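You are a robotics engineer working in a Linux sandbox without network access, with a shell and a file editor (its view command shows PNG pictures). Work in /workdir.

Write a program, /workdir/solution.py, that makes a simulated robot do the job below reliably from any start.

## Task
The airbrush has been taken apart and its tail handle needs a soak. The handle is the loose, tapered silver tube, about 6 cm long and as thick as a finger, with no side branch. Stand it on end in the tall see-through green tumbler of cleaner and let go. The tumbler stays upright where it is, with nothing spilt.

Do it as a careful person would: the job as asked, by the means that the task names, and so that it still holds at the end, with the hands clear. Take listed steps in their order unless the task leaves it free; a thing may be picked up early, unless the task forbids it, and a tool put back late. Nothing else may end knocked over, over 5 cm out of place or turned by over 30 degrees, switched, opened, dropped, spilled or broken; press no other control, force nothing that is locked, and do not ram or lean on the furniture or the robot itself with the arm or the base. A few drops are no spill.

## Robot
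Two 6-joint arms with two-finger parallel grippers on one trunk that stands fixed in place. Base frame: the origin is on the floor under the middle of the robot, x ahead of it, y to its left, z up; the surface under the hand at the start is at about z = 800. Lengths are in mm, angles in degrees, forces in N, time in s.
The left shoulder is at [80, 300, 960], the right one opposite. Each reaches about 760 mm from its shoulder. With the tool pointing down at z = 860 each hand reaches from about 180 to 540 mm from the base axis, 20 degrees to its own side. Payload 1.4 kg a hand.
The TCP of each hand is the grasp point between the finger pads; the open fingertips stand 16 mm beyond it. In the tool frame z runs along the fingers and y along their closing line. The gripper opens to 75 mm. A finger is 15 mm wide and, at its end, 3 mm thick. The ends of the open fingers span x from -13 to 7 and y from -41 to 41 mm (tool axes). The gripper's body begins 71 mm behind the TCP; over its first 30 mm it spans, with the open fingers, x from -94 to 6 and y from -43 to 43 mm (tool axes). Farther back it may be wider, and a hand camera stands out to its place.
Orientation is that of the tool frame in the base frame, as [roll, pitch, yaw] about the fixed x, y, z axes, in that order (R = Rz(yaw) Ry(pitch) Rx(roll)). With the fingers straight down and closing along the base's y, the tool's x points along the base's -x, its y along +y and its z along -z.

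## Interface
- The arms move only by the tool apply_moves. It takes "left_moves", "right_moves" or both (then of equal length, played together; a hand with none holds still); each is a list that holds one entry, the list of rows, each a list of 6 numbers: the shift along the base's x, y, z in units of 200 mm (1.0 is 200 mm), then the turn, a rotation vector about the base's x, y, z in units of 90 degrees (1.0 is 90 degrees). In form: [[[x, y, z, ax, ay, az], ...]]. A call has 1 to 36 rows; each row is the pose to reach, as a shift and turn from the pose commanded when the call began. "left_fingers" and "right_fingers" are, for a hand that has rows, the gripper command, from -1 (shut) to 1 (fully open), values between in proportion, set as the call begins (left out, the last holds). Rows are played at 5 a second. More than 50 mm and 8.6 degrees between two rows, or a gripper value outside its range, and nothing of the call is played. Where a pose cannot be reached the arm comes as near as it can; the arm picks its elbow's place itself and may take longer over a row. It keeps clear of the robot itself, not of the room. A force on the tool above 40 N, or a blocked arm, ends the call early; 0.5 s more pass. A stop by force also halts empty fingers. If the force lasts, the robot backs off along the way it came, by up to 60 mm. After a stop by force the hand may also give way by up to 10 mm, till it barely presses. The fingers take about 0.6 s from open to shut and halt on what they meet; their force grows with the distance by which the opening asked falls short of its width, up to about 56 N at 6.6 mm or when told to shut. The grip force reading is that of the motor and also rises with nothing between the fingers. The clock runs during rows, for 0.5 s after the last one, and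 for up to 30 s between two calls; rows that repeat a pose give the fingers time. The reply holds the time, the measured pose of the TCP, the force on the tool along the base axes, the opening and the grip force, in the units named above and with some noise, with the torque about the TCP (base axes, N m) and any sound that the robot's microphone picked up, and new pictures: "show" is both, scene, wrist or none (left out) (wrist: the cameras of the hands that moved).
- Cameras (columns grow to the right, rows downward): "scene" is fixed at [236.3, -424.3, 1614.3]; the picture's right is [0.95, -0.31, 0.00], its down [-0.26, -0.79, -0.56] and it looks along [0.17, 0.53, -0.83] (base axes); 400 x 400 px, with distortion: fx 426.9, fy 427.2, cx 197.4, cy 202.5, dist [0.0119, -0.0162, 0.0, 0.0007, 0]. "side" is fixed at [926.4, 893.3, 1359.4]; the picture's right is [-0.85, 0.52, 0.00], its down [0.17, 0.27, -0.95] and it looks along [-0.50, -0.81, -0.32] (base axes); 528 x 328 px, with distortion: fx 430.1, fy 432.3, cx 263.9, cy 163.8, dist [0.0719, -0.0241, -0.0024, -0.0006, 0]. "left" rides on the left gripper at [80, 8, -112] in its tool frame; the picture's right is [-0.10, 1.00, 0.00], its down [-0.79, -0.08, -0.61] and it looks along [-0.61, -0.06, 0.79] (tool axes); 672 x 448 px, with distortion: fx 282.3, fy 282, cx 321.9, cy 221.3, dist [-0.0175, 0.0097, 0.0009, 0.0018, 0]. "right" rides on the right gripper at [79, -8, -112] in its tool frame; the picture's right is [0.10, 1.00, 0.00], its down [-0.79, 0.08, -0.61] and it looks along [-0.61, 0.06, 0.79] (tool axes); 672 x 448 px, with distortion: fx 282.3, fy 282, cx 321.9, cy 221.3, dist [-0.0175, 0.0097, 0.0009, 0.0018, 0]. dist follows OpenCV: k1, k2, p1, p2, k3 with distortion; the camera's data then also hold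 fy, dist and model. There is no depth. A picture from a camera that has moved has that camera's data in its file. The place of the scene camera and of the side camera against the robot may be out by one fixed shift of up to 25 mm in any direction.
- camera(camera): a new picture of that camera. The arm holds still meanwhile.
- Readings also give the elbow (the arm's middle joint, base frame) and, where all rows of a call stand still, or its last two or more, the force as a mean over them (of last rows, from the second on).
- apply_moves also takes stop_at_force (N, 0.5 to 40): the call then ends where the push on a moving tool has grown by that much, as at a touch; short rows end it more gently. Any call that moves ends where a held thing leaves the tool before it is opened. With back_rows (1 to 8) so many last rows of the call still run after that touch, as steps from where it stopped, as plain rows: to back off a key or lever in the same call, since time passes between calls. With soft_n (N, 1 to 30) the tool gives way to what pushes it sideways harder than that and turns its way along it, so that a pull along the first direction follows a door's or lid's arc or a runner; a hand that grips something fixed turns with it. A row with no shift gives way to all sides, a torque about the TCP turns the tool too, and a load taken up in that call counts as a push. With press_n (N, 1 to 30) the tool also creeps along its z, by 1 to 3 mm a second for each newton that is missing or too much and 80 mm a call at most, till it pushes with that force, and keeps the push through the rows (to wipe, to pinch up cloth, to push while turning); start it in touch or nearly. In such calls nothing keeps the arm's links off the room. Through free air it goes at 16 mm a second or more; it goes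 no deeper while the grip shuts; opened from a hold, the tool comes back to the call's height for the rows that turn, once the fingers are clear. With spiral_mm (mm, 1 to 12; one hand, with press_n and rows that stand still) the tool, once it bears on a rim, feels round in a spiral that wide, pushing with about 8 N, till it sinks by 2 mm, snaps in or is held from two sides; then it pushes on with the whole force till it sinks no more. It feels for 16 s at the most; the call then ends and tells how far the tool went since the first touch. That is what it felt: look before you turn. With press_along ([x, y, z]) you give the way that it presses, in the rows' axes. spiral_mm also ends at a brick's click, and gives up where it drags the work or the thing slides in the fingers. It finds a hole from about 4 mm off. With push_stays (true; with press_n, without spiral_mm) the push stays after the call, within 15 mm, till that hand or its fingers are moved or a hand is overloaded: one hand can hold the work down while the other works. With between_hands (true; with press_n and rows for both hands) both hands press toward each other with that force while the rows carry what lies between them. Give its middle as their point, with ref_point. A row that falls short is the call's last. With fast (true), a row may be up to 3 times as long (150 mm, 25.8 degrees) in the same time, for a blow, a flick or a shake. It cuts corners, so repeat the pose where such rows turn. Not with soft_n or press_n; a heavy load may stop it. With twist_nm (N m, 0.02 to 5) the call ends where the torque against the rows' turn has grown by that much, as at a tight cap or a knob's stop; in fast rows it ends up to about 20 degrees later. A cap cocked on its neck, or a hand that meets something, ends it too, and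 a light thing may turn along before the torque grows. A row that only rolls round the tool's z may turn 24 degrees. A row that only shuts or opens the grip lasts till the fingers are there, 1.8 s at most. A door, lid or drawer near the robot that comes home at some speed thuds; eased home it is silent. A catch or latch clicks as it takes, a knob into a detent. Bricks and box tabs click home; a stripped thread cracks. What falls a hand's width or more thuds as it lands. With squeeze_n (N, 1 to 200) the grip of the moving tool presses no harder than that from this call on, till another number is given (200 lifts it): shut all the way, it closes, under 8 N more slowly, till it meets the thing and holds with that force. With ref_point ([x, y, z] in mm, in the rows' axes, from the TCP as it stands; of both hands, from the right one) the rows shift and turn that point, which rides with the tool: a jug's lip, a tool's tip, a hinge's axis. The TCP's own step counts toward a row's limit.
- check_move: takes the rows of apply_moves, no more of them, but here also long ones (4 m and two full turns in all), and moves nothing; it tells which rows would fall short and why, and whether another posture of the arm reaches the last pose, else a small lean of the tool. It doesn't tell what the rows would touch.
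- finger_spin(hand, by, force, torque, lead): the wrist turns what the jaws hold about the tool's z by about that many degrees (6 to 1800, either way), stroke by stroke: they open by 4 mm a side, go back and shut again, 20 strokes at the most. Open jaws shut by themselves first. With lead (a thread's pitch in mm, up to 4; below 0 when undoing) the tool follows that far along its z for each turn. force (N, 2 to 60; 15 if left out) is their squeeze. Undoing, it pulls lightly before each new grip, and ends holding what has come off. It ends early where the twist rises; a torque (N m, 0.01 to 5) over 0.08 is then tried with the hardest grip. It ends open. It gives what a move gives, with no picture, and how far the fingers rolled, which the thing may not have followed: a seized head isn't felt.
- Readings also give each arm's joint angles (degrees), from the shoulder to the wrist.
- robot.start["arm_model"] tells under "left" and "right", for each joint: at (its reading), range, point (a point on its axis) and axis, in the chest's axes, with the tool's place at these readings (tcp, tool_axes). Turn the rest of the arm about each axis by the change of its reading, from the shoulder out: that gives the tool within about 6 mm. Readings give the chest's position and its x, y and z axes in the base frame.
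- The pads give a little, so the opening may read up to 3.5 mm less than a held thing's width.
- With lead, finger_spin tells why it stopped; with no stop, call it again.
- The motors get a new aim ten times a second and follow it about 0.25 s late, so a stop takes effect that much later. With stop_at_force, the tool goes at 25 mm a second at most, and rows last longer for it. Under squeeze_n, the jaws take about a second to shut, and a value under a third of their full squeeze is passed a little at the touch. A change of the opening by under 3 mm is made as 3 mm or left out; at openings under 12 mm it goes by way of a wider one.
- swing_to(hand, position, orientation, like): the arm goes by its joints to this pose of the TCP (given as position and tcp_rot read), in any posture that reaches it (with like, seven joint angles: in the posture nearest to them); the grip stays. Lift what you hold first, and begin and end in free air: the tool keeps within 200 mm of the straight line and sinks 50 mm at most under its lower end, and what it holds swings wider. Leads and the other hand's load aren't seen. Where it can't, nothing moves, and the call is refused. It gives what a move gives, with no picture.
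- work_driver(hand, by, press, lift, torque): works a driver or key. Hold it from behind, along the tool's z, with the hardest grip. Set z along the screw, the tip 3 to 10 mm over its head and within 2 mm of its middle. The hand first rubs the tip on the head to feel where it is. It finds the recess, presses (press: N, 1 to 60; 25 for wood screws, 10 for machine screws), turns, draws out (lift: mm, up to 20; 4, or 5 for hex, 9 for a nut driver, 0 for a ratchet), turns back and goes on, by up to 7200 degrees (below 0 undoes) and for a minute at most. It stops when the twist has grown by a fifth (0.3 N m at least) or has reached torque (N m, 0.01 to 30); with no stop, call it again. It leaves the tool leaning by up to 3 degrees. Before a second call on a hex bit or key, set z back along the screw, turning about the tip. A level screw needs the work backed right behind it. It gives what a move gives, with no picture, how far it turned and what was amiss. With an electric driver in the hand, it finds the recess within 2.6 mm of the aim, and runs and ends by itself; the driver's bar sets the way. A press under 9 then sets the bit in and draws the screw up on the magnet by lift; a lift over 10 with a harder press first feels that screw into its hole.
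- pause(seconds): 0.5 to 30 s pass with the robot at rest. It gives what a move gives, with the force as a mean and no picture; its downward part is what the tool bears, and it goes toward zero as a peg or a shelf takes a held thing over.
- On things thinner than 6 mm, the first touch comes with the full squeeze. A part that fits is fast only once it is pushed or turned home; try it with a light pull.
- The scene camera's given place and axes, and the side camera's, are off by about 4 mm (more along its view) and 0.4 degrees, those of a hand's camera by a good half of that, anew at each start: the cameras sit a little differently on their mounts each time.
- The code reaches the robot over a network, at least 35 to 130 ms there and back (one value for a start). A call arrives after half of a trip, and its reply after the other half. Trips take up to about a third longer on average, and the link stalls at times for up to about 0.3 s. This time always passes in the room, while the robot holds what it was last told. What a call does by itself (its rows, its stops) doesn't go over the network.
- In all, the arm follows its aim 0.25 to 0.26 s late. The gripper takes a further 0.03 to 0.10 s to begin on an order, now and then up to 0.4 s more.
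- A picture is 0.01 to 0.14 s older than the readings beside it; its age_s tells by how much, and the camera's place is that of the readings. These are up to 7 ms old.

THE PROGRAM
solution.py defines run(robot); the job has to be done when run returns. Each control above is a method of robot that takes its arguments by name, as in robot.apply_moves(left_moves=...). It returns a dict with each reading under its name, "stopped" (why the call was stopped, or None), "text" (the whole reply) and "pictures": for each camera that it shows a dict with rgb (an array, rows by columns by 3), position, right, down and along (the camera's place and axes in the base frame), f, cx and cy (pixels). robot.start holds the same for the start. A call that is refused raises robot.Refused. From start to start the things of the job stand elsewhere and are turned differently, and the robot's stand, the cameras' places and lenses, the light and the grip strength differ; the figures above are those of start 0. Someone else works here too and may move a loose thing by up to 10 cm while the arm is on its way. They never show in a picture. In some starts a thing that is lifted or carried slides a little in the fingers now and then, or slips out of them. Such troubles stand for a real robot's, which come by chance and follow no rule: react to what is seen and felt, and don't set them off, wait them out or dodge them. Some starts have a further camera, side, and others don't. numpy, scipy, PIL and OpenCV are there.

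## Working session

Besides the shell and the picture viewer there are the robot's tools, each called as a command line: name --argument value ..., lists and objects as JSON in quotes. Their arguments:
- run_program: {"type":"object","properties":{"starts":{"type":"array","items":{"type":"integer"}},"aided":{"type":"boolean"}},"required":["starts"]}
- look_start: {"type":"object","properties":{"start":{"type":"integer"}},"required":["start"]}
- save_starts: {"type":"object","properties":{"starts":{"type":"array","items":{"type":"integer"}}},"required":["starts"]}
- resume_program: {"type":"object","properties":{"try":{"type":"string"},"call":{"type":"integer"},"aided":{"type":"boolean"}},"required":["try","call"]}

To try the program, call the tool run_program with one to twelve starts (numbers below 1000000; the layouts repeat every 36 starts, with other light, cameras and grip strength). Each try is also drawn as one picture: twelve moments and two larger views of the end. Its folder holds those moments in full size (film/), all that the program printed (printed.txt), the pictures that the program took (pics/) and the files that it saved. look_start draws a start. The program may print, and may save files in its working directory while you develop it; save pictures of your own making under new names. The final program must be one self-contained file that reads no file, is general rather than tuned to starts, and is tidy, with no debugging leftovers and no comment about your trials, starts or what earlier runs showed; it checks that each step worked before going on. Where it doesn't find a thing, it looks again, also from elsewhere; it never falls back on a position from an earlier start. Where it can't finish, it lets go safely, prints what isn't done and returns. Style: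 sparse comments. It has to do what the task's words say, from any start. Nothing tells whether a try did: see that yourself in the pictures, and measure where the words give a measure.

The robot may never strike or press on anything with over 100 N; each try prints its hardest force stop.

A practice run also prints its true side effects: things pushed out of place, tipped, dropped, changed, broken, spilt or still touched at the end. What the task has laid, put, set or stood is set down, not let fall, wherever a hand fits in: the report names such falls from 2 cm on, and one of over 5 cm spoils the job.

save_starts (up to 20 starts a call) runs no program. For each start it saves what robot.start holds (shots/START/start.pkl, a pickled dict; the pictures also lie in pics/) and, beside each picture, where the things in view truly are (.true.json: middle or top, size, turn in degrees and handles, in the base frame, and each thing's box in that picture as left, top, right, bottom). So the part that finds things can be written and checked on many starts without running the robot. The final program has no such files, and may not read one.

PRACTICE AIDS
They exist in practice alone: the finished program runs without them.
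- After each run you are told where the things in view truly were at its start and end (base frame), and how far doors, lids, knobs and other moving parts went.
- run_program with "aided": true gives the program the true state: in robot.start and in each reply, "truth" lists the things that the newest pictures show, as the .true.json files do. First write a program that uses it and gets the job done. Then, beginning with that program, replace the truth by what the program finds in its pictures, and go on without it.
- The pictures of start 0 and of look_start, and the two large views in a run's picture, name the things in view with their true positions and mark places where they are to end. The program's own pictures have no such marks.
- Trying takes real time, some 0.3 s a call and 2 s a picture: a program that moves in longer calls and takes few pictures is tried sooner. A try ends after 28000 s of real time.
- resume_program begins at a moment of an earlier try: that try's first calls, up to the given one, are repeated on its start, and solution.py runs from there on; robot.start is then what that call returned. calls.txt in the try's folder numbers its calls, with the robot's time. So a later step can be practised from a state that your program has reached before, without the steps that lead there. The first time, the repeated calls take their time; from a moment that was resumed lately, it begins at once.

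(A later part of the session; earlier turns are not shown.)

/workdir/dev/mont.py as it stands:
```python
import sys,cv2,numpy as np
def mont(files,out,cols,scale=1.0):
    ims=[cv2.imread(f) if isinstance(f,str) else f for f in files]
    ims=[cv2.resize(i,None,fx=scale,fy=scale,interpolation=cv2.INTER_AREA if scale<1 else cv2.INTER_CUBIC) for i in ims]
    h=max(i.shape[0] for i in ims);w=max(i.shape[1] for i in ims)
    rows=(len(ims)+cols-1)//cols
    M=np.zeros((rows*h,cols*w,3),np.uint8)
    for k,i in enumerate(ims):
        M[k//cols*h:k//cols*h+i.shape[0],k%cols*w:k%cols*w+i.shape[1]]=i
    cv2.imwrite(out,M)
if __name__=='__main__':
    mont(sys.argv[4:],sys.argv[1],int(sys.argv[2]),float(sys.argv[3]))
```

View /workdir/view/a.png

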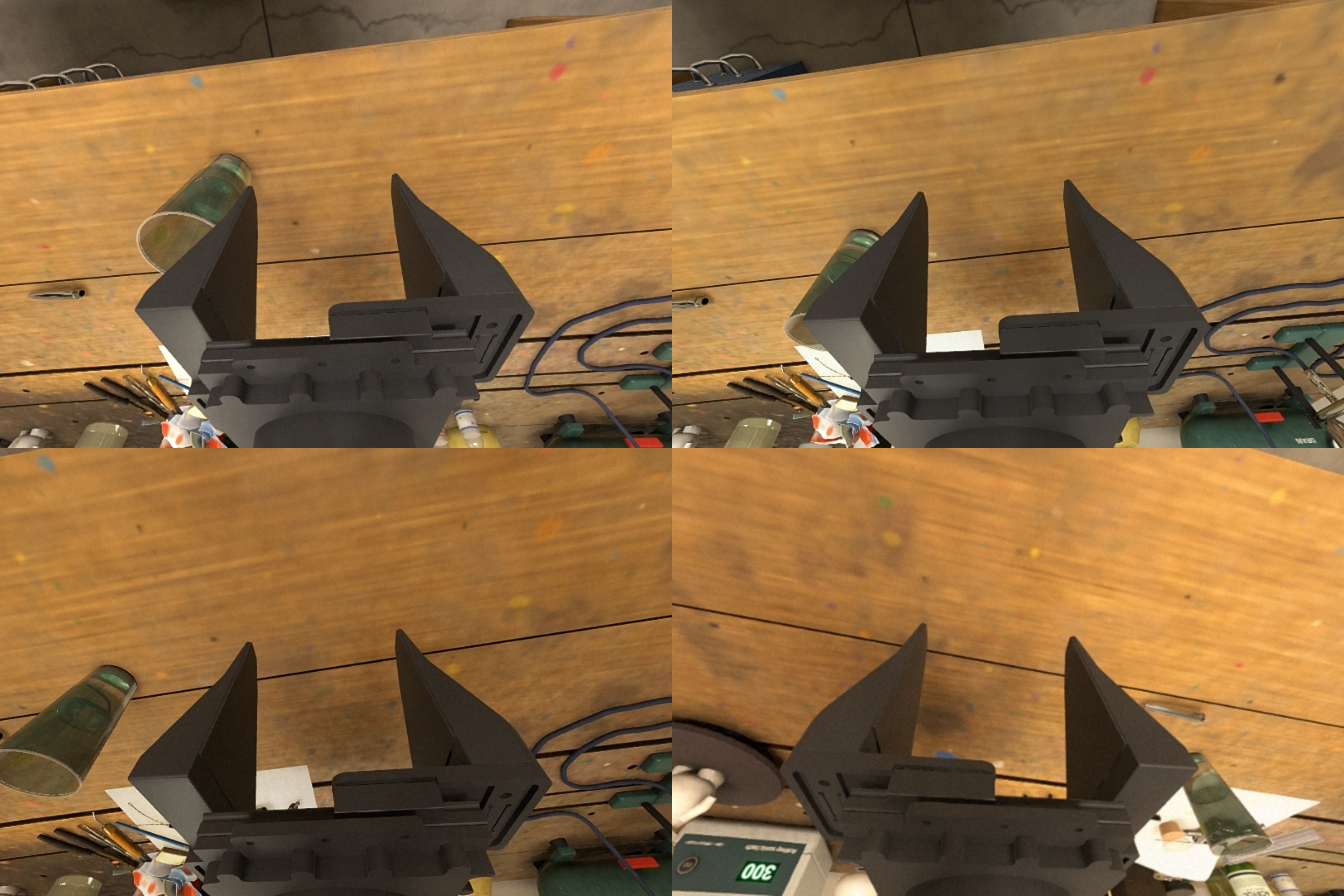

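View /workdir/view/b.png

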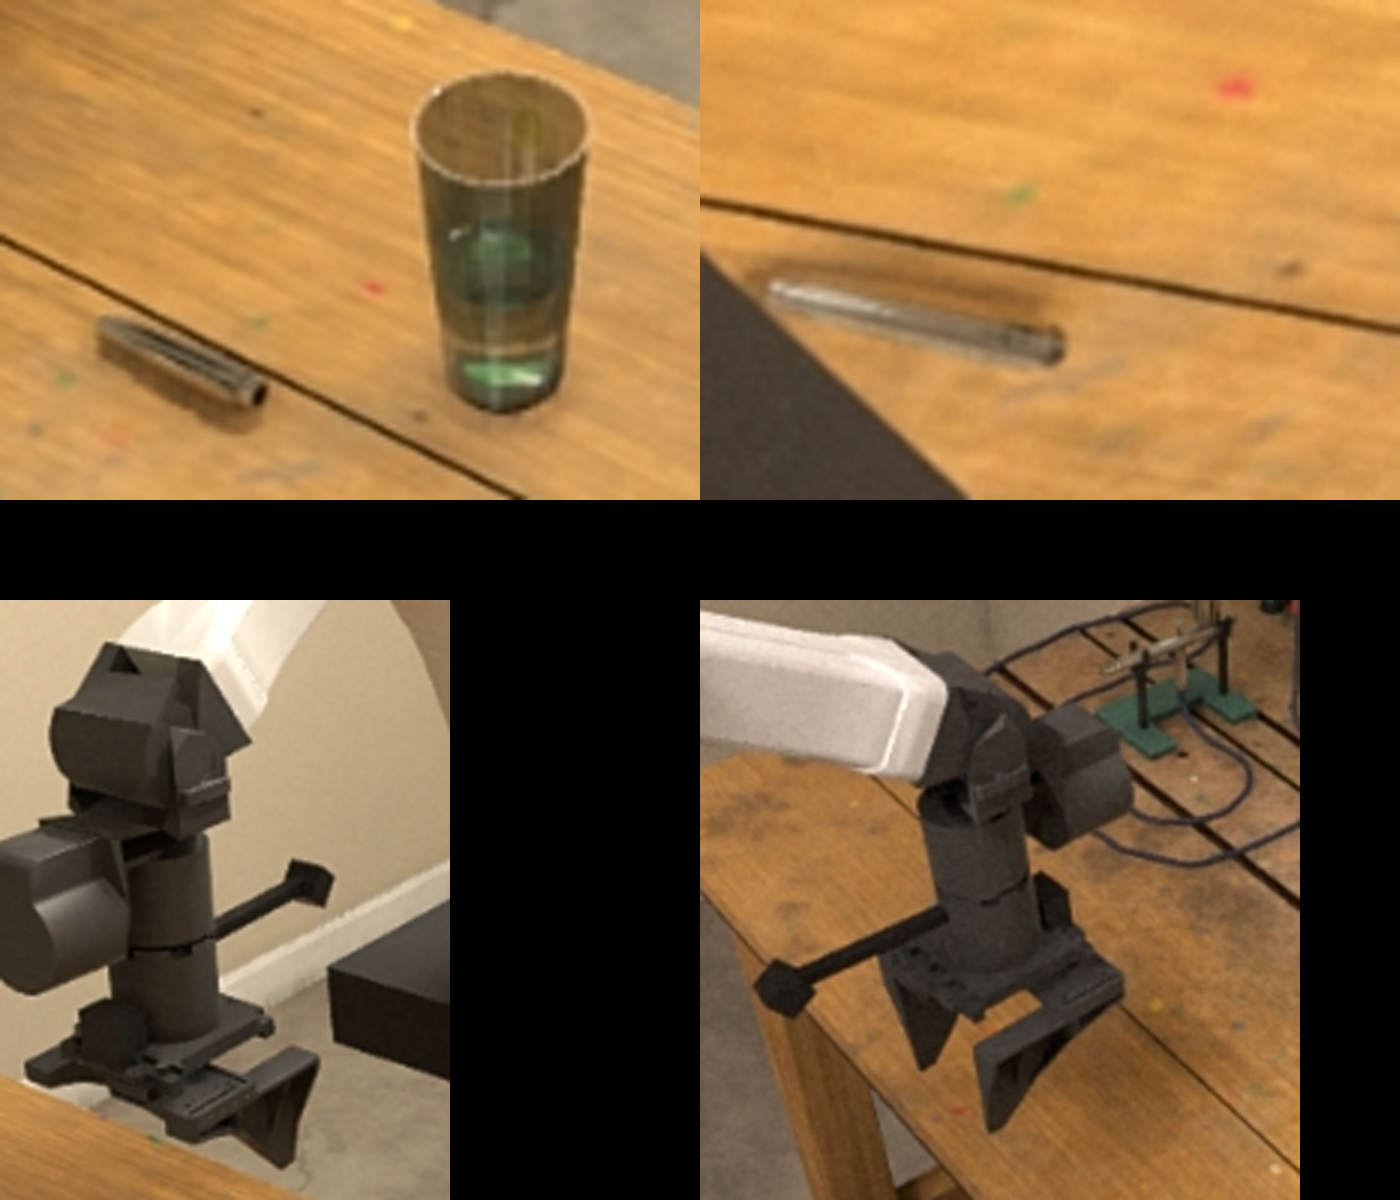

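```bash
cd /workdir; cat > dev/kin.py <<'E'
import numpy as np
from scipy.spatial.transform import Rotation as Rot

def unit(v):
    v=np.asarray(v,float); return v/np.linalg.norm(v)
def turn(axis,deg):
    x,y,z=axis; a=np.radians(deg)
    K=np.array([[0,-z,y],[z,0,-x],[-y,x,0]])
    return np.eye(3)+np.sin(a)*K+(1-np.cos(a))*K@K
def rotvec(R): return Rot.from_matrix(R).as_rotvec()
class Chain:
    def __init__(s,start,side):
        m=start['arm_model'][side]
        s.used=[i for i,a in enumerate(m['axis']) if np.linalg.norm(a)>.5]
        o=np.array(start['chest position'])
        s.at=np.array(m['at'])[s.used]; s.lo,s.hi=np.array(m['range'])[s.used].T
        s.pts=np.array(m['point'])[s.used]+o; s.axes=np.array([unit(m['axis'][i]) for i in s.used])
        s.tcp=np.array(m['tcp'])+o; s.R=Rot.from_matrix(np.array(m['tool_axes']).T).as_matrix()
    def fk(s,q):
        R=np.eye(3);t=np.zeros(3);P=[];A=[]
        for p,a,d in zip(s.pts,s.axes,q-s.at):
            P.append(R@p+t);A.append(R@a)
            r=turn(a,d); t=t+R@(p-r@p); R=R@r
        return R@s.tcp+t,R@s.R,np.array(P),np.array(A)
    def ik(s,p,R,q=None,margin=3,n=60):
        q=s.at.copy() if q is None else q.copy()
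        for _ in range(n):
            p0,R0,P,A=s.fk(q)
            e=np.r_[p-p0,200*rotvec(R@R0.T)]
            if np.linalg.norm(e)<.2: break
            J=np.vstack([np.cross(A,p0-P).T,200*A.T])
            dq=np.degrees(np.linalg.solve(J.T@J+100*np.eye(6),J.T@e))
            dq*=min(1,25/np.abs(dq).max())
            q=np.clip(q+dq,s.lo+margin,s.hi-margin)
        return q,np.linalg.norm(e)
def tool(heading,tilt):
    """tool x points to heading (deg); tilt>0 leans z toward heading"""
    h=np.array([np.cos(np.radians(heading)),np.sin(np.radians(heading)),0]);t=np.radians(tilt)
    z=h*np.sin(t)+np.array([0,0,-np.cos(t)]); x=h*np.cos(t)+np.array([0,0,np.sin(t)])
    return np.column_stack([x,np.cross(z,x),z])
E
cat > dev/reach.py <<'E'
import pickle,sys
sys.path.insert(0,'dev')
from kin import *
np.set_printoptions(precision=0,suppress=True,linewidth=200)
d=pickle.load(open('shots/0/start.pkl','rb'))
C={s:Chain(d,s) for s in('left','right')}
print(C['left'].R.round(3)*1000, Rot.from_euler('xyz',d['left_tcp_rot'],degrees=True).as_matrix()*1000)
for x in(480,530,580):
  for y in(-106,-56,-6):
    for side,hd,off in(('right',90,-25),('left',-90,25),('right',-90,25),('left',90,-25)):
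        q,e=C[side].ik(np.array([x,y+off,818]),tool(hd,35))
        if e<1 or side=='left' and hd==-90: print(x,y,side,hd,q,round(e,1))
for tilt in(-20,-30,-40,-50,-60):
    for z in (875,950):
        ok=[r for r in range(300,800,5) if C['right'].ik(np.array([60+r,-300,z]),tool(180,tilt))[1]<1]
        print(tilt,z,ok[0],ok[-1],C['right'].ik(np.array([60+ok[-1],-300,z]),tool(180,tilt))[0])
E
python3 dev/reach.py
```

```text
[[-1000.     9.     8.]
 [   10.  1000.     5.]
 [   -8.     5. -1000.]] [[-1000.     9.     7.]
 [    9.  1000.     5.]
 [   -7.     5. -1000.]]
480 -106 right 90 [ 5. 46. 92. 38. 55. 96.] 0.0
480 -106 left -90 [ 31.  55.  75.  30.  60. 115.] 38.8
480 -56 right 90 [ 12.  46.  92.  34.  56. 104.] 0.0
480 -56 left -90 [ 25.  51.  83.  29.  59. 115.] 18.2
480 -6 right 90 [ 18.  47.  89.  31.  57. 112.] 0.0
480 -6 left -90 [ 20.  48.  88.  30.  57. 113.] 0.0
530 -106 right 90 [ 5. 56. 73. 48. 55. 96.] 0.0
530 -106 left -90 [ 28.  68.  50.  44.  60. 115.] 28.2
530 -56 right 90 [ 11.  56.  72.  44.  56. 103.] 0.0
530 -56 left -90 [ 23.  62.  61.  42.  58. 115.] 8.6
530 -6 right 90 [ 16.  58.  69.  42.  57. 110.] 0.0
530 -6 left -90 [ 18.  58.  68.  42.  57. 111.] 0.0
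580 -106 right 90 [ 4. 71. 43. 63. 55. 95.] 0.0
580 -106 left -90 [ 26.  90.   5.  67.  59. 115.] 33.1
580 -56 right 90 [ 10.  71.  42.  60.  56. 102.] 0.0
580 -56 left -90 [ 21.  86.  14.  66.  58. 115.] 3.4
580 -6 right 90 [ 15.  74.  36.  60.  56. 108.] 0.0
580 -6 left -90 [ 16.  76.  33.  60.  57. 109.] 0.0
-20 875 300 550 [ 0. 66. 26. 68. 90.  0.]
-20 950 300 520 [ 0. 58. 25. 77. 90.  0.]
-30 875 300 595 [ 0. 68. 25. 57. 90.  0.]
-30 950 300 570 [ 0. 65. 14. 71. 90.  0.]
-40 875 300 640 [ 0. 72. 22. 47. 90.  0.]
-40 950 300 615 [ 0. 64. 21. 56. 90.  0.]
-50 875 300 680 [ 0. 74. 23. 33. 90.  0.]
-50 950 300 660 [ 0. 67. 19. 44. 90.  0.]
-60 875 300 715 [ 0. 76. 25. 19. 90.  0.]
-60 950 300 700 [ 0. 70. 20. 30. 90.  0.]
```

```bash
cd /workdir; cat > dev/base.py <<'E'

import cv2, pickle, time
np.set_printoptions(precision=1,suppress=True,linewidth=200)
class Arm:
    def __init__(s,robot,side):
        s.robot=robot;s.side=side;s.chain=Chain(robot.start,side) if 'arm_model' in robot.start else None
        s.read(robot.start); s.cp,s.cR=s.p.copy(),s.R.copy()
    def read(s,r):
        k=s.side
        if k+'_position' not in r: return r
        s.p=np.array(r[k+'_position']); s.R=Rot.from_euler('xyz',r[k+'_tcp_rot'],degrees=True).as_matrix()
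        s.q=np.delete(np.array(r[k+'_joint angles']),2); s.width=r[k+'_grip_width']; s.force=np.array(r[k+'_ft_force']); s.last=r
        return r
    def move(s,p,R=None,step=30,hold=0,**kw):
        R=s.cR if R is None else R
        d=np.asarray(p,float)-s.cp; w=np.degrees(rotvec(R@s.cR.T))
        n=int(min(36-hold,max(1,np.ceil(np.linalg.norm(d)/step),np.ceil(np.linalg.norm(w)/7))))
        rows=[[*(d*t/200),*(w*t/90)] for t in [*np.arange(1,n+1)/n,*[1]*hold]]
        if 'fingers' in kw: kw[s.side+'_fingers']=kw.pop('fingers')
        r=s.robot.apply_moves(**{s.side+'_moves':[[[float(v) for v in x] for x in rows]]},**kw)
        s.cp,s.cR=np.asarray(p,float).copy(),R.copy()
        s.read(r)
        print(s.side,'t',r['time'],'cmd',s.cp,'err',s.p-s.cp,np.degrees(rotvec(s.R@s.cR.T)),'F',s.force,'w',s.width,'q',s.q,r['stopped'])
        return r
E
cat > dev/x1.py <<'E'

def run(robot):
    L,Rr=Arm(robot,'left'),Arm(robot,'right')
    r=Rr.move(Rr.cp+[0,0,40]); print(r['text']); print(r.keys())
    Rr.move([430,-150,930],tool(180,0),show='wrist')
    Rr.move([460,-110,860],tool(180,0),show='wrist')
    Rr.move([470,-140,880],tool(135,15))
    Rr.move([480,-135,880],tool(90,35),show='wrist')
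    Rr.move([480,-135,845],tool(90,35),show='both')
    for k in range(4): Rr.move(Rr.cp+[1,0,0])
    for k in range(6): Rr.move(Rr.cp+[-1,0,0])
    for k in range(4): Rr.move(Rr.cp+[0,1,0])
    for k in range(6): Rr.move(Rr.cp+[0,-1,0])
    for k in range(8): Rr.move(Rr.cp+[0,0,2])
    for k in range(8): Rr.move(Rr.cp+[0,0,-2])
    Rr.move([450,-150,930],tool(135,15))
    Rr.move([400,-100,930],tool(200,-20),fingers=-1,show='wrist')
    Rr.move([490,50,960],tool(220,-45),show='wrist')
    Rr.move([470,35,880],tool(220,-45),show='wrist')
    Rr.move([400,-40,900],tool(220,-25),show='wrist')
    L.move([400,200,950],tool(160,-20))
    L.move([370,50,950],tool(130,-40),show='both')
    L.move([380,40,930],tool(125,-50),show='both')
    robot.camera(camera='side')
E
cat dev/kin.py dev/base.py dev/x1.py > solution.py
```

```text
(no output)
```

run_program --starts '[0]' --aided true

```text
start 0: the program ran to its end; ended at 53 s after 51 calls; force stops 0; side effects: none; picture: runs/002_start0/film.png
truly, at the start (base frame, mm): airbrush handle middle [480.0, -106.0, 805.0], turned 0.0 degrees; rinse tumbler middle [511.0, 71.0, 846.0], turned 109.0 degrees; air valve middle [686.0, 169.0, 806.0], turned 51.0 degrees; needle case middle [734.0, 245.0, 808.0], turned 69.0 degrees; chuck nut middle [714.0, 175.0, 804.0], turned 179.0 degrees; spring guide middle [706.0, 153.0, 805.0], turned 9.0 degrees; needle guide middle [729.0, 161.0, 803.0], turned -174.0 degrees; airbrush body middle [706.0, 103.0, 808.0], turned 101.0 degrees; needle spring middle [742.0, 153.0, 803.0], turned 8.0 degrees; airbrush trigger middle [758.0, 182.0, 807.0], turned -90.0 degrees; needle cap middle [754.0, 168.0, 803.0], turned -90.0 degrees; sculpting spatula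 middle [739.0, -127.0, 802.0], turned -84.0 degrees; nozzle head middle [753.0, 153.0, 804.0], turned -169.0 degrees; wooden clay tool middle [724.0, -99.0, 805.0], turned -94.0 degrees; steel pick middle [731.0, -117.0, 803.0], turned -85.0 degrees; pliers handle middle [754.0, -148.0, 806.0], turned to -0.0 degrees (shut 0.0, open 28.0)
truly, at the end (base frame, mm): airbrush handle middle [480.0, -106.0, 805.0], turned 0.0 degrees; rinse tumbler middle [511.0, 71.0, 846.0], turned 109.0 degrees; big cleaning brush middle [689.0, -30.0, 804.0], turned -4.0 degrees; small cleaning brush middle [674.0, -17.0, 803.0], turned -51.0 degrees; airbrush body middle [706.0, 103.0, 808.0], turned 101.0 degrees; air valve middle [686.0, 169.0, 806.0], turned 51.0 degrees; small plastic cup middle [717.0, 48.0, 816.0], turned -90.0 degrees; wooden clay tool middle [724.0, -99.0, 805.0], turned -94.0 degrees; spring guide middle [706.0, 153.0, 805.0], turned 9.0 degrees; paper towel middle [725.0, 69.0, 803.0], its own corners [[600.0, 206.0, 800.0], [597.0, -48.0, 800.0], [849.0, -77.0, 800.0], [844.0, 190.0, 833.0]], 100% lying open; steel pick middle [731.0, -117.0, 803.0], turned -85.0 degrees; sculpting spatula middle [739.0, -127.0, 802.0], turned -84.0 degrees; chuck nut middle [714.0, 175.0, 804.0], turned 179.0 degrees; blue paintbrush middle [739.0, -36.0, 803.0], turned -58.0 degrees; needle guide middle [729.0, 161.0, 803.0], turned -174.0 degrees; pliers handle middle [754.0, -148.0, 806.0], turned to -0.0 degrees (shut 0.0, open 28.0)
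truly, parts that move: pliers handle turns from 0 (shut) to 28 (open) degrees: -0 at the start, -0 to -0 on the way, -0 at the end
 55.6 95.4] None
right t 31.5 cmd [ 478. -137.  859.] err [-3.7  0.5 -9.4] [-0.6  1.2  0.1] F [-0.7  1.3 -3.4] w 75.0 q [ 4.5 41.5 91.1 45.5 55.6 95.4] None
right t 32.4 cmd [ 478. -137.  861.] err [-3.1  0.4 -8.9] [-0.6  1.2  0.1] F [ 0.9 -0.1 -3.2] w 75.0 q [ 4.5 41.3 90.8 46.  55.6 95.4] None
right t 33.2 cmd [ 478. -137.  859.] err [-3.1  0.4 -7.2] [-0.6  1.2  0.1] F [ 1.3  0.3 -0.7] w 75.0 q [ 4.5 41.4 90.8 45.9 55.6 95.4] None
right t 34.0 cmd [ 478. -137.  857.] err [-3.   0.4 -5.1] [-0.6  1.2  0.1] F [ 1.1  0.8 -1.1] w 75.0 q [ 4.5 41.4 90.8 45.9 55.6 95.4] None
right t 34.8 cmd [ 478. -137.  855.] err [-2.5  0.4 -3.1] [-0.6  1.   0.1] F [ 1.   0.9 -0.2] w 75.0 q [ 4.5 41.4 90.8 45.7 55.6 95.4] None
right t 35.6 cmd [ 478. -137.  853.] err [-1.   0.4 -1.1] [-0.5  0.6  0.1] F [-2.4  1.   0.1] w 75.0 q [ 4.5 41.4 90.8 45.3 55.6 95.4] None
right t 36.5 cmd [ 478. -137.  851.] err [-0.3  0.6  0.8] [-0.5  0.3  0.1] F [0.8 0.2 1.2] w 75.0 q [ 4.5 41.4 90.8 45.  55.6 95.4] None
right t 37.3 cmd [ 478. -137.  849.] err [1.1 0.6 2.5] [-0.5 -0.1  0. ] F [1.4 0.9 0.7] w 75.0 q [ 4.5 41.4 90.8 44.6 55.6 95.4] None
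right t 38.1 cmd [ 478. -137.  847.] err [1.4 0.6 4.2] [-0.5 -0.2  0. ] F [ 1.1 -0.1  0.2] w 75.0 q [ 4.5 41.4 90.9 44.4 55.6 95.4] None
right t 38.9 cmd [ 478. -137.  845.] err [1.7 1.  5.4] [-0.5 -0.4  0.1] F [ 4.6 -0.3  1. ] w 75.0 q [ 4.6 41.5 91.  44.  55.6 95.4] None
right t 41.1 cmd [ 450. -150.  930.] err [-1.7 -0.4 -0.6] [ 0.6 -0.1 -0.4] F [-10.1  -1.5  -2. ] w 75.0 q [11.  47.6 53.2 87.4 77.1 55.4] None
right t 44.0 cmd [ 400. -100.  930.] err [ 0.7  0.  -2.9] [-0.1  0.7 -0.3] F [4.5 2.9 0.8] w 0.0 q [30.7 19.6 93.2 48.2 93.5 10.5] None
right t 45.8 cmd [490.  50. 960.] err [-1.5 -4.7  1.7] [-0.4  0.2 -0.8] F [-8.3 -7.3 -2.6] w 0.0 q [38.8 32.4 75.8 27.2 89.9 -0.3] None
right t 47.0 cmd [470.  35. 880.] err [ 1.5 -1.  -0.2] [-0.2  0.1 -0.7] F [4.  2.  1.5] w 0.0 q [39.  32.3 95.3  7.6 89.9 -0.3] None
right t 48.5 cmd [400. -40. 900.] err [-1.1  1.3 -6.8] [-0.4  0.5  0. ] F [ 1.   2.4 -1.5] w 0.0 q [37.5 23.9 96.2 35.6 88.9 -2.3] None
left t 49.9 cmd [400. 200. 950.] err [ 0.1  1.3 -2.9] [0.  0.6 0.3] F [ 1.8 -0.2 -1. ] w 75.0 q [ 16.    9.9 101.   49.7  88.6  -3.4] None
left t 51.7 cmd [370.  50. 950.] err [ 1.2  0.9 -0.4] [0.4 0.5 0.8] F [1.2 1.3 0.1] w 75.0 q [ 36.3   3.7 113.7  23.9  81.7  -9.9] None
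left t 52.8 cmd [380.  40. 930.] err [-0.2 -0.5 -1. ] [0.4 0.5 0.4] F [ 1.9 -1.2  2.1] w 75.0 q [ 34.5   3.2 124.7   4.6  74.8 -13.3] None
```

```bash
cd /workdir; head -62 runs/002_start0/printed.txt | cut -c1-400; ls runs/002_start0 runs/002_start0/pics | grep -v json
```

```text
right t 1.0 cmd [ 397.  -299.9  924.4] err [-1.7  0.2 -5.4] [-0.   0.9  0. ] F [ 0.1  0.1 -2.1] w 75.0 q [ 0.3 25.5 87.3 68.  90.4 -0.3] None
time: 1.0
left_position: [398.5, 298.9, 884.8]
left_tcp_rot: [179.7, 0.5, 179.4]
left_ft_force: [-0.5, 0.1, 0.3]
left_moment: [-0.02, -0.04, 0.02]
left_grip_width: 75.0
left_gripper_force: 0.1
left_joint angles: [0.3, 26.6, 0.0, 93.3, 59.6, 90.3, -0.2]
left_elbow: [198.0, 299.0, 1196.0]
right_position: [395.3, -299.7, 919.0]
right_tcp_rot: [-179.6, -0.8, -179.5]
right_ft_force: [0.1, 0.1, -2.1]
right_moment: [0.02, -0.03, 0.02]
right_grip_width: 75.0
right_gripper_force: 0.1
right_joint angles: [0.3, 25.5, 0.0, 87.3, 68.0, 90.4, -0.3]
right_elbow: [193.0, -299.1, 1198.1]
right joints allow a turn about the tool's z of: [120.0, -120.0]
chest position: [-0.0, 0.0, 960.1]
chest axes: [[1.0, 0.0, 0.0], [0.0, 1.0, 0.0], [0.0, 0.0, 1.0]]
dict_keys(['stopped', 'text', 'time', 'left_position', 'left_tcp_rot', 'left_ft_force', 'left_moment', 'left_grip_width', 'left_gripper_force', 'left_joint angles', 'left_elbow', 'right_position', 'right_tcp_rot', 'right_ft_force', 'right_moment', 'right_grip_width', 'right_gripper_force', 'right_joint angles', 'right_elbow', "right joints allow a turn about the tool's z of", 'chest position', 'ch
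right t 2.8 cmd [ 430. -150.  930.] err [-0.6 -2.3  2.1] [ 0.2 -0.4  0.2] F [-9.2 -3.5 -2.8] w 75.0 q [19.7 38.7 63.6 77.3 90.  19.5] None
right t 4.1 cmd [ 460. -110.  860.] err [-1.  -2.1  4. ] [0.1 0.1 0.1] F [-6.4 -4.5  0. ] w 75.0 q [23.  52.5 55.  72.5 89.9 22.9] None
right t 6.1 cmd [ 470. -140.  880.] err [ 0.9  0.8 -1.5] [-0.4 -0.4  0.7] F [2.4 1.3 0.5] w 75.0 q [12.2 56.6 47.9 83.5 78.  55.7] None
right t 8.3 cmd [ 480. -135.  880.] err [-0.6  0.8 -5.7] [-0.6  0.7  0.5] F [ 7.   0.  -0.1] w 75.0 q [ 4.8 39.9 87.6 50.2 55.6 95.3] None
right t 9.3 cmd [ 480. -135.  845.] err [1.8 1.  5.5] [-0.5 -0.8  0.4] F [-0.4  0.3  2.2] w 75.0 q [ 4.8 41.8 90.4 43.9 55.6 95.3] None
right t 10.2 cmd [ 481. -135.  845.] err [0.7 0.9 4.9] [-0.5 -0.7  0.4] F [-2.7  1.1  3. ] w 75.0 q [ 4.8 41.9 90.4 43.9 55.6 95.3] None
right t 11.0 cmd [ 482. -135.  845.] err [-0.8  0.7  3.1] [-0.5 -0.5  0.4] F [-3.9  0.9  1.4] w 75.0 q [ 4.8 42.2 90.4 44.  55.6 95.3] None
right t 11.8 cmd [ 483. -135.  845.] err [-1.1  0.8  2.6] [-0.5 -0.4  0.4] F [-6.5  0.2  0. ] w 75.0 q [ 4.8 42.4 90.2 44.  55.6 95.3] None
right t 12.7 cmd [ 484. -135.  845.] err [-1.   0.9  2.4] [-0.5 -0.4  0.4] F [-4.2  0.2  0.1] w 75.0 q [ 4.8 42.6 89.8 44.1 55.6 95.3] None
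right t 13.5 cmd [ 483. -135.  845.] err [0.  1.1 2.4] [-0.5 -0.4  0.4] F [-1.2 -0.1  0.8] w 75.0 q [ 4.8 42.6 89.8 44.1 55.6 95.3] None
right t 14.3 cmd [ 482. -135.  845.] err [1.  0.9 2.5] [-0.5 -0.4  0.4] F [1.3 0.9 1.1] w 75.0 q [ 4.8 42.6 89.9 44.1 55.6 95.3] None
right t 15.1 cmd [ 481. -135.  845.] err [0.5 0.8 1.2] [-0.5 -0.2  0.3] F [ 1.7 -0.2  0.2] w 75.0 q [ 4.8 42.5 90.2 44.  55.6 95.3] None
right t 15.9 cmd [ 480. -135.  845.] err [0.7 0.7 0.6] [-0.5 -0.1  0.3] F [0.8 0.8 0.7] w 75.0 q [ 4.8 42.6 90.3 44.  55.6 95.3] None
right t 16.8 cmd [ 479. -135.  845.] err [-1.3  0.6 -1.7] [-0.5  0.4  0.4] F [ 1.2  0.5 -0.2] w 75.0 q [ 4.8 42.5 91.  43.9 55.6 95.3] None
right t 17.6 cmd [ 478. -135.  845.] err [-1.   0.7 -2.8] [-0.6  0.4  0.4] F [ 3.3  0.7 -1.4] w 75.0 q [ 4.8 42.5 91.2 43.6 55.6 95.3] None
right t 18.4 cmd [ 478. -134.  845.] err [-1.  -0.1 -2.9] [-0.5  0.5  0.4] F [ 2.6 -0.3  0.1] w 75.0 q [ 4.8 42.5 91.2 43.6 55.6 95.4] None
right t 19.2 cmd [ 478. -133.  845.] err [-0.9  0.1 -2.6] [-0.5  0.4  0.4] F [ 6.4 -0.4 -1.6] w 75.0 q [ 5.  42.5 91.3 43.5 55.6 95.6] None
right t 20.0 cmd [ 478. -132.  845.] err [-0.4 -0.8 -2.7] [-0.5  0.4  0.3] F [ 3.8 -0.7  0.1] w 75.0 q [ 5.  42.5 91.3 43.4 55.6 95.7] None
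right t 20.9 cmd [ 478. -131.  845.] err [-0.5 -1.3 -2.7] [-0.5  0.5  0.2] F [ 3.6 -1.4 -0.7] w 75.0 q [ 5.1 42.5 91.3 43.4 55.6 95.8] None
right t 21.7 cmd [ 478. -132.  845.] err [-0.3 -0.8 -2.7] [-0.5  0.4  0.2] F [ 2.8 -0.5 -0.3] w 75.0 q [ 5.  42.5 91.3 43.3 55.6 95.9] None
right t 22.5 cmd [ 478. -133.  845.] err [ 0.  -0.7 -2.7] [-0.5  0.4  0.1] F [ 1.6 -0.5  0.1] w 75.0 q [ 4.9 42.5 91.3 43.4 55.6 95.8] None
right t 23.3 cmd [ 478. -134.  845.] err [ 0.1 -0.1 -2.6] [-0.5  0.4 -0. ] F [ 2.8  1.2 -0.8] w 75.0 q [ 4.8 42.5 91.3 43.4 55.6 95.8] None
right t 24.1 cmd [ 478. -135.  845.] err [ 0.3  0.4 -2.8] [-0.5  0.4 -0. ] F [ 1.4  0.  -0.1] w 75.0 q [ 4.8 42.5 91.3 43.4 55.6 95.8] None
right t 25.0 cmd [ 478. -136.  845.] err [ 0.3  1.3 -2.8] [-0.5  0.3  0. ] F [ 2.1  0.3 -0.3] w 75.0 q [ 4.8 42.5 91.3 43.4 55.6 95.7] None
right t 25.8 cmd [ 478. -137.  845.] err [ 0.3  0.8 -3. ] [-0.5  0.3  0.1] F [ 0.8  0.  -0.3] w 75.0 q [ 4.6 42.5 91.3 43.5 55.6 95.4] None
right t 26.6 cmd [ 478. -137.  847.] err [-0.2  0.7 -4.6] [-0.5  0.5  0. ] F [ 1.5  0.8 -1.9] w 75.0 q [ 4.6 42.5 91.3 43.7 55.6 95.4] None
right t 27.4 cmd [ 478. -137.  849.] err [-1.   0.7 -6.6] [-0.6  0.7  0.1] F [ 2.9 -0.1 -1.4] w 75.0 q [ 4.6 42.5 91.3 43.9 55.6 95.5] None
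right t 28.2 cmd [ 478. -137.  851.] err [-2.2  0.8 -7.8] [-0.6  1.   0.1] F [ 1.9  0.7 -2.5] w 75.0 q [ 4.6 42.4 91.3 44.3 55.6 95.4] None
right t 29.1 cmd [ 478. -137.  853.] err [-2.5  0.4 -8.2] [-0.6  1.1  0.1] F [ 0.8  1.4 -2.6] w 75.0 q [ 4.5 42.1 91.3 44.6 55.6 95.4] None
right t 29.9 cmd [ 478. -137.  855.] err [-2.9  0.4 -9.4] [-0.6  1.2  0.1] F [-0.8  0.7 -1.7] w 75.0 q [ 4.6 42.1 91.2 45.  55.6 95.4] None
right t 30.7 cmd [ 478. -137.  857.] err [-3.3  0.5 -9.1] [-0.6  1.2  0.1] F [ 0.6  0.7 -2.1] w 75.0 q [ 4.6 41.7 91.2 45.2 55.6 95.4] None
right t 31.5 cmd [ 478. -137.  859.] err [-3.7  0.5 -9.4] [-0.6  1.2  0.1] F [-0.7  1.3 -3.4] w 75.0 q [ 4.5 41.5 91.1 45.5 55.6 95.4] None
right t 32.4 cmd [ 478. -137.  861.] err [-3.1  0.4 -8.9] [-0.6  1.2  0.1] F [ 0.9 -0.1 -3.2] w 75.0 q [ 4.5 41.3 90.8 46.  55.6 95.4] None
right t 33.2 cmd [ 478. -137.  859.] err [-3.1  0.4 -7.2] [-0.6  1.2  0.1] F [ 1.3  0.3 -0.7] w 75.0 q [ 4.5 41.4 90.8 45.9 55.6 95.4] None
right t 34.0 cmd [ 478. -137.  857.] err [-3.   0.4 -5.1] [-0.6  1.2  0.1] F [ 1.1  0.8 -1.1] w 75.0 q [ 4.5 41.4 90.8 45.9 55.6 95.4] None
right t 34.8 cmd [ 478. -137.  855.] err [-2.5  0.4 -3.1] [-0.6  1.   0.1] F [ 1.   0.9 -0.2] w 75.0 q [ 4.5 41.4 90.8 45.7 55.6 95.4] None
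right t 35.6 cmd [ 478. -137.  853.] err [-1.   0.4 -1.1] [-0.5  0.6  0.1] F [-2.4  1.   0.1] w 75.0 q [ 4.5 41.4 90.8 45.3 55.6 95.4] None
right t 36.5 cmd [ 478. -137.  851.] err [-0.3  0.6  0.8] [-0.5  0.3  0.1] F [0.8 0.2 1.2] w 75.0 q [ 4.5 41.4 90.8 45.  55.6 95.4] None
right t 37.3 cmd [ 478. -137.  849.] err [1.1 0.6 2.5] [-0.5 -0.1  0. ] F [1.4 0.9 0.7] w 75.0 q [ 4.5 41.4 90.8 44.6 55.6 95.4] None
right t 38.1 cmd [ 478. -137.  847.] err [1.4 0.6 4.2] [-0.5 -0.2  0. ] F [ 1.1 -0.1  0.2] w 75.0 q [ 4.5 41.4 90.9 44.4 55.6 95.4] None
runs/002_start0:
calls.txt
film
film.png
pics
printed.txt
solution.py

runs/002_start0/pics:
000_left.png
000_right.png
000_scene.png
000_side.png
002_right.png
003_right.png
006_right.png
007_right.png
007_scene.png
050_right.png
052_right.png
053_right.png
054_right.png
057_left.png
057_scene.png
058_left.png
058_scene.png
059_side.png
```

View /workdir/runs/002_start0/film.png

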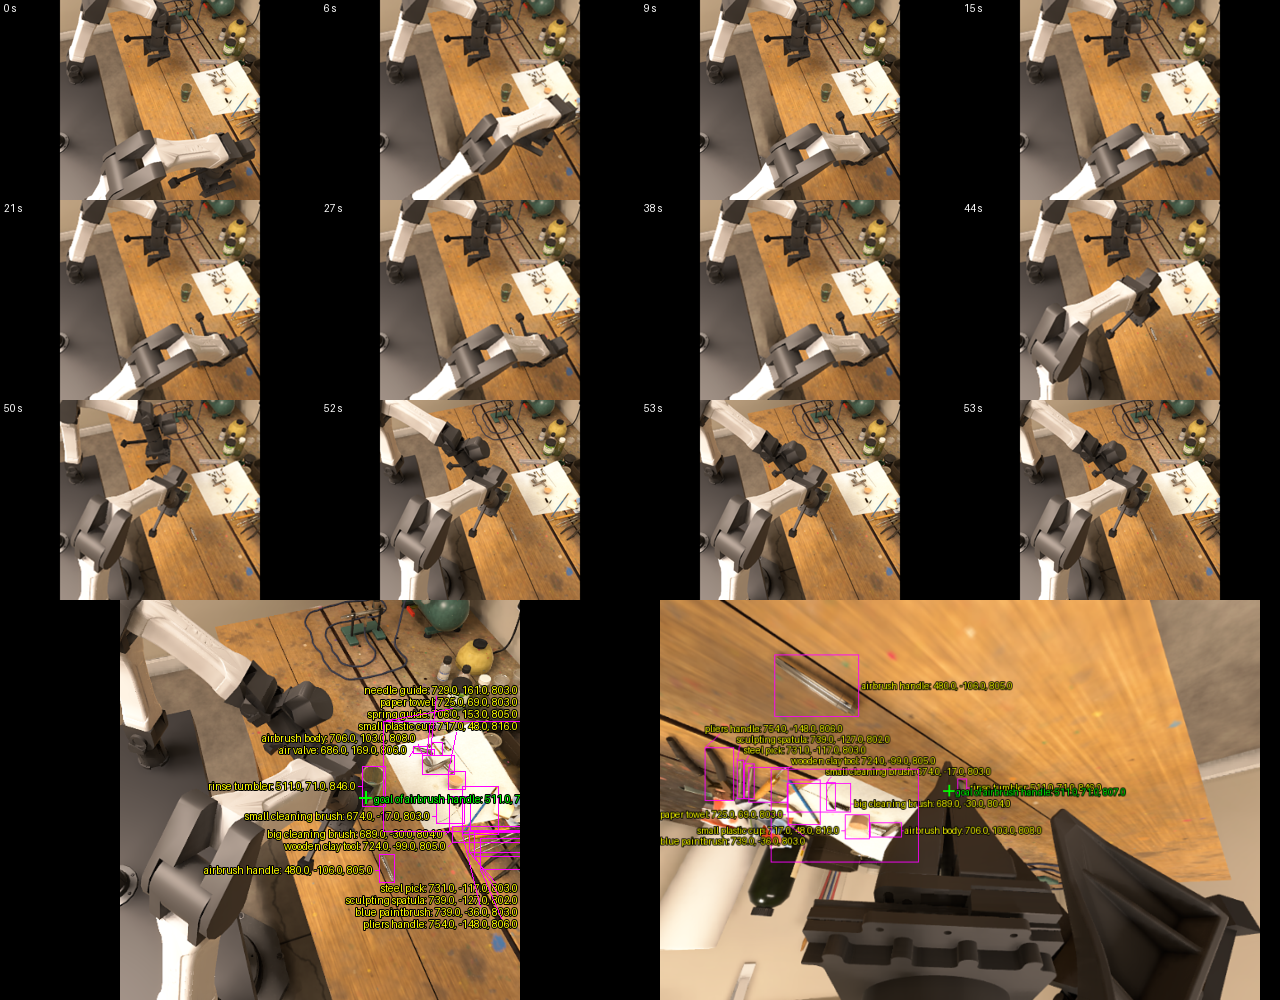

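```bash
cd /workdir; P=runs/002_start0/pics; python3 dev/mont.py view/a.png 2 1 $P/003_right.png $P/006_right.png $P/007_right.png $P/052_right.png $P/053_right.png $P/057_left.png
```

```text
(no output)
```

View /workdir/view/a.png

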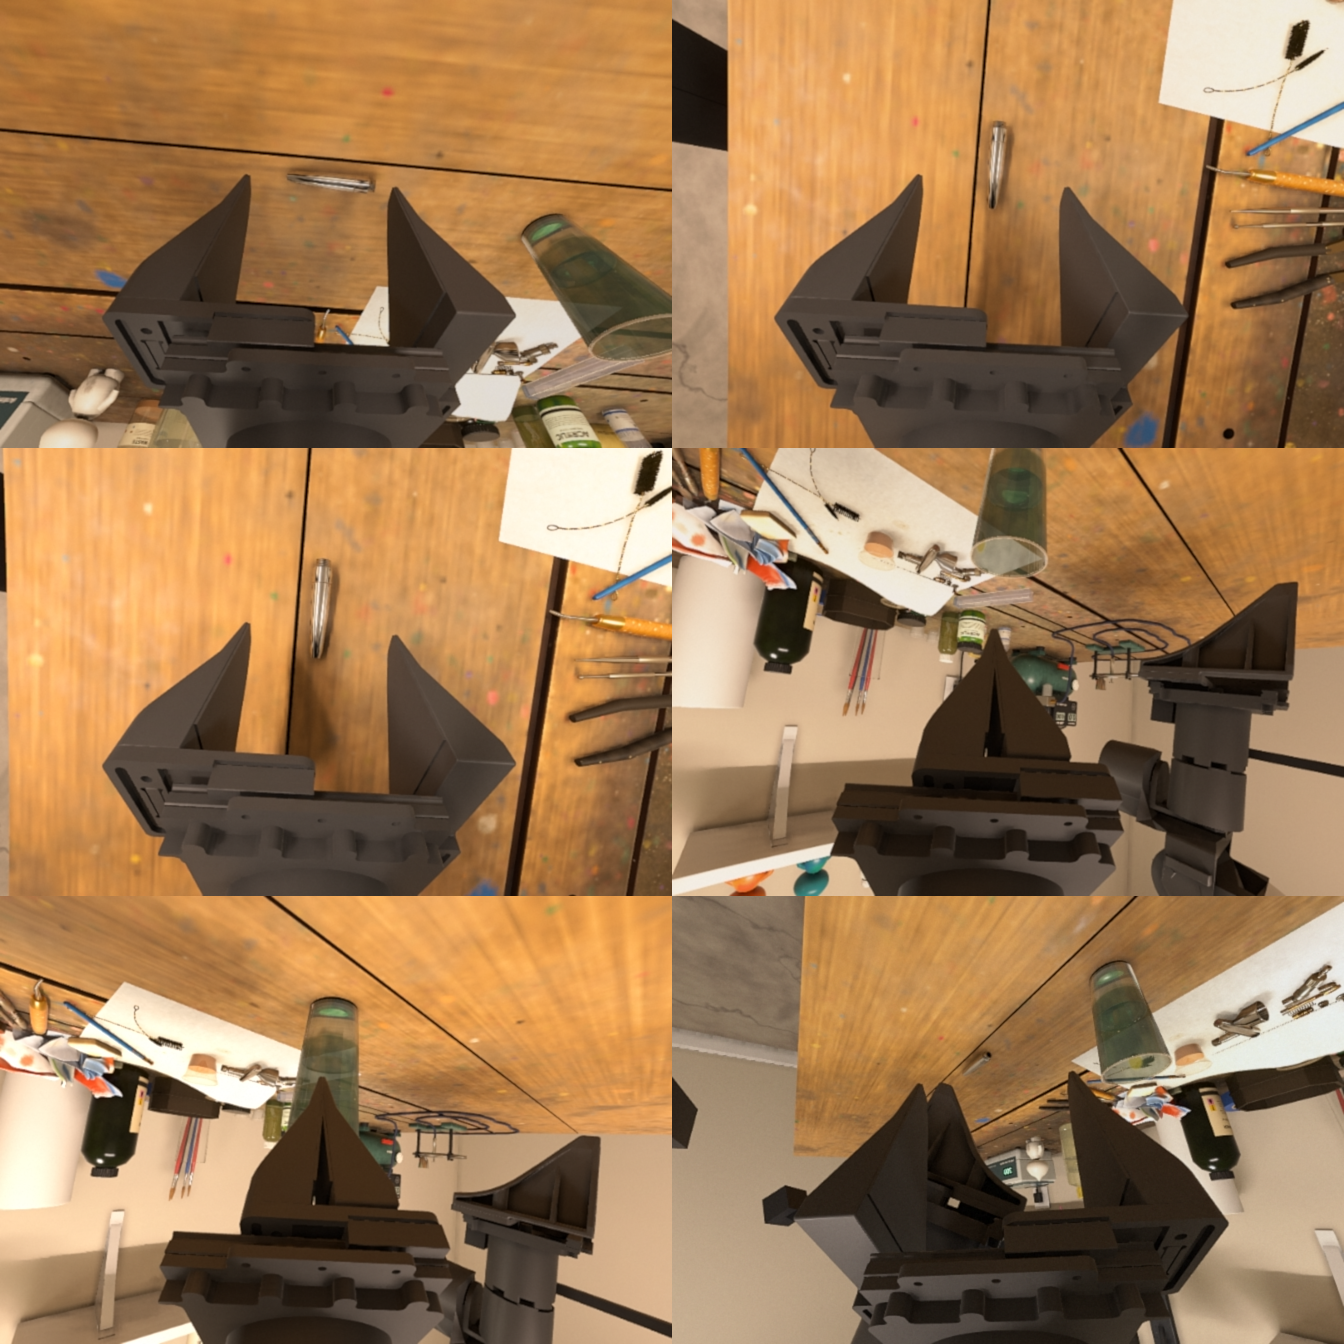

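```bash
cd /workdir; cat > dev/cam.py <<'E'
import numpy as np, cv2, json
class Cam:
    def __init__(s,d):
        s.p=np.array(d['position'],float); s.R=np.column_stack([d['right'],d['down'],d['along']])
        s.K=np.array([[d['f'],0,d['cx']],[0,d.get('fy',d['f']),d['cy']],[0,0,1]]); s.dist=np.array(d.get('dist',[0]*5),float); s.rgb=d.get('rgb')
    def project(s,P):
        P=np.asarray(P,float); c=(P-s.p)@s.R; x,y=c[...,0]/c[...,2],c[...,1]/c[...,2]
        k1,k2,p1,p2,k3=s.dist; r=x*x+y*y; g=1+r*(k1+r*(k2+r*k3))
        return np.stack([s.K[0,0]*(x*g+2*p1*x*y+p2*(r+2*x*x))+s.K[0,2],s.K[1,1]*(y*g+p1*(r+2*y*y)+2*p2*x*y)+s.K[1,2]],-1)
    def ray(s,uv):
        n=cv2.undistortPoints(np.array(uv,float).reshape(-1,1,2),s.K,s.dist).reshape(-1,2)
        d=np.c_[n,np.ones(len(n))]@s.R.T
        return d/np.linalg.norm(d,axis=1,keepdims=True)
def loadpic(f):
    d=json.load(open(f[:-4]+'.json')); d['rgb']=cv2.imread(f)[...,::-1].copy(); return d
def load(f): return Cam(loadpic(f))
def plane(c,o,a,b,ra,rb,sc=8,grid=10,gain=1):
    A,B=np.meshgrid(np.arange(ra[0],ra[1],1/sc),np.arange(rb[0],rb[1],1/sc))
    uv=c.project(np.array(o)+A[...,None]*np.array(a)+B[...,None]*np.array(b)).astype(np.float32)
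    im=cv2.remap(c.rgb[...,::-1].copy(),uv[...,0],uv[...,1],cv2.INTER_CUBIC)
    im=np.clip(im*float(gain),0,255).astype(np.uint8)
    for v in range(int(np.ceil(ra[0]/grid))*grid,int(ra[1]),grid):
        x=int((v-ra[0])*sc); im[::3,x]=(255,255,0); cv2.putText(im,str(v),(x+2,12),0,.4,(0,255,0))
    for v in range(int(np.ceil(rb[0]/grid))*grid,int(rb[1]),grid):
        y=int((v-rb[0])*sc); im[y,::3]=(255,255,0); cv2.putText(im,str(v),(2,y-2),0,.4,(0,255,0))
    return im
E
cat > dev/m1.py <<'E'
import sys; sys.path.insert(0,'dev')
from cam import *; from kin import *; from mont import mont
import pickle
d=pickle.load(open('shots/0/start.pkl','rb'))
R=Rot.from_euler('xyz',d['right_tcp_rot'],degrees=True).as_matrix(); p=np.array(d['right_position'])
c0=Cam(d['pictures']['right']); cp=R.T@(c0.p-p); cR=R.T@c0.R; print(cp,cR)
P='runs/002_start0/pics/'
def toolcam(f):
    c=load(P+f); c.p=cp;c.R=cR; return c
a=plane(toolcam('052_right.png'),[6,0,0],[0,1,0],[0,0,1],(-40,40),(-70,30),7,gain=2)
b=plane(toolcam('007_right.png'),[6,0,0],[0,1,0],[0,0,1],(-75,75),(-70,30),7,gain=1.2)
c=load(P+'053_right.png'); RL=Rot.from_euler('xyz',d['left_tcp_rot'],degrees=True).as_matrix(); pl=np.array(d['left_position'])
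e=plane(c,pl-40*RL[:,1],RL[:,0],RL[:,2],(-130,40),(-120,40),5,gain=2)
c=load(P+'007_right.png')
h=plane(c,[480,-106,805],[0,1,0],[1,0,0],(-50,50),(-30,30),8)
cv2.imwrite('view/a.png',np.hstack([a,b])); mont([e,h],'view/b.png',2)
E
python3 dev/m1.py
```

```text
[  79.86069559   -6.78086057 -111.59493371] [[ 0.09823522 -0.78762398 -0.60820338]
 [ 0.99523448  0.07907498  0.05841006]
 [ 0.00218062 -0.6110932   0.79157424]]
```

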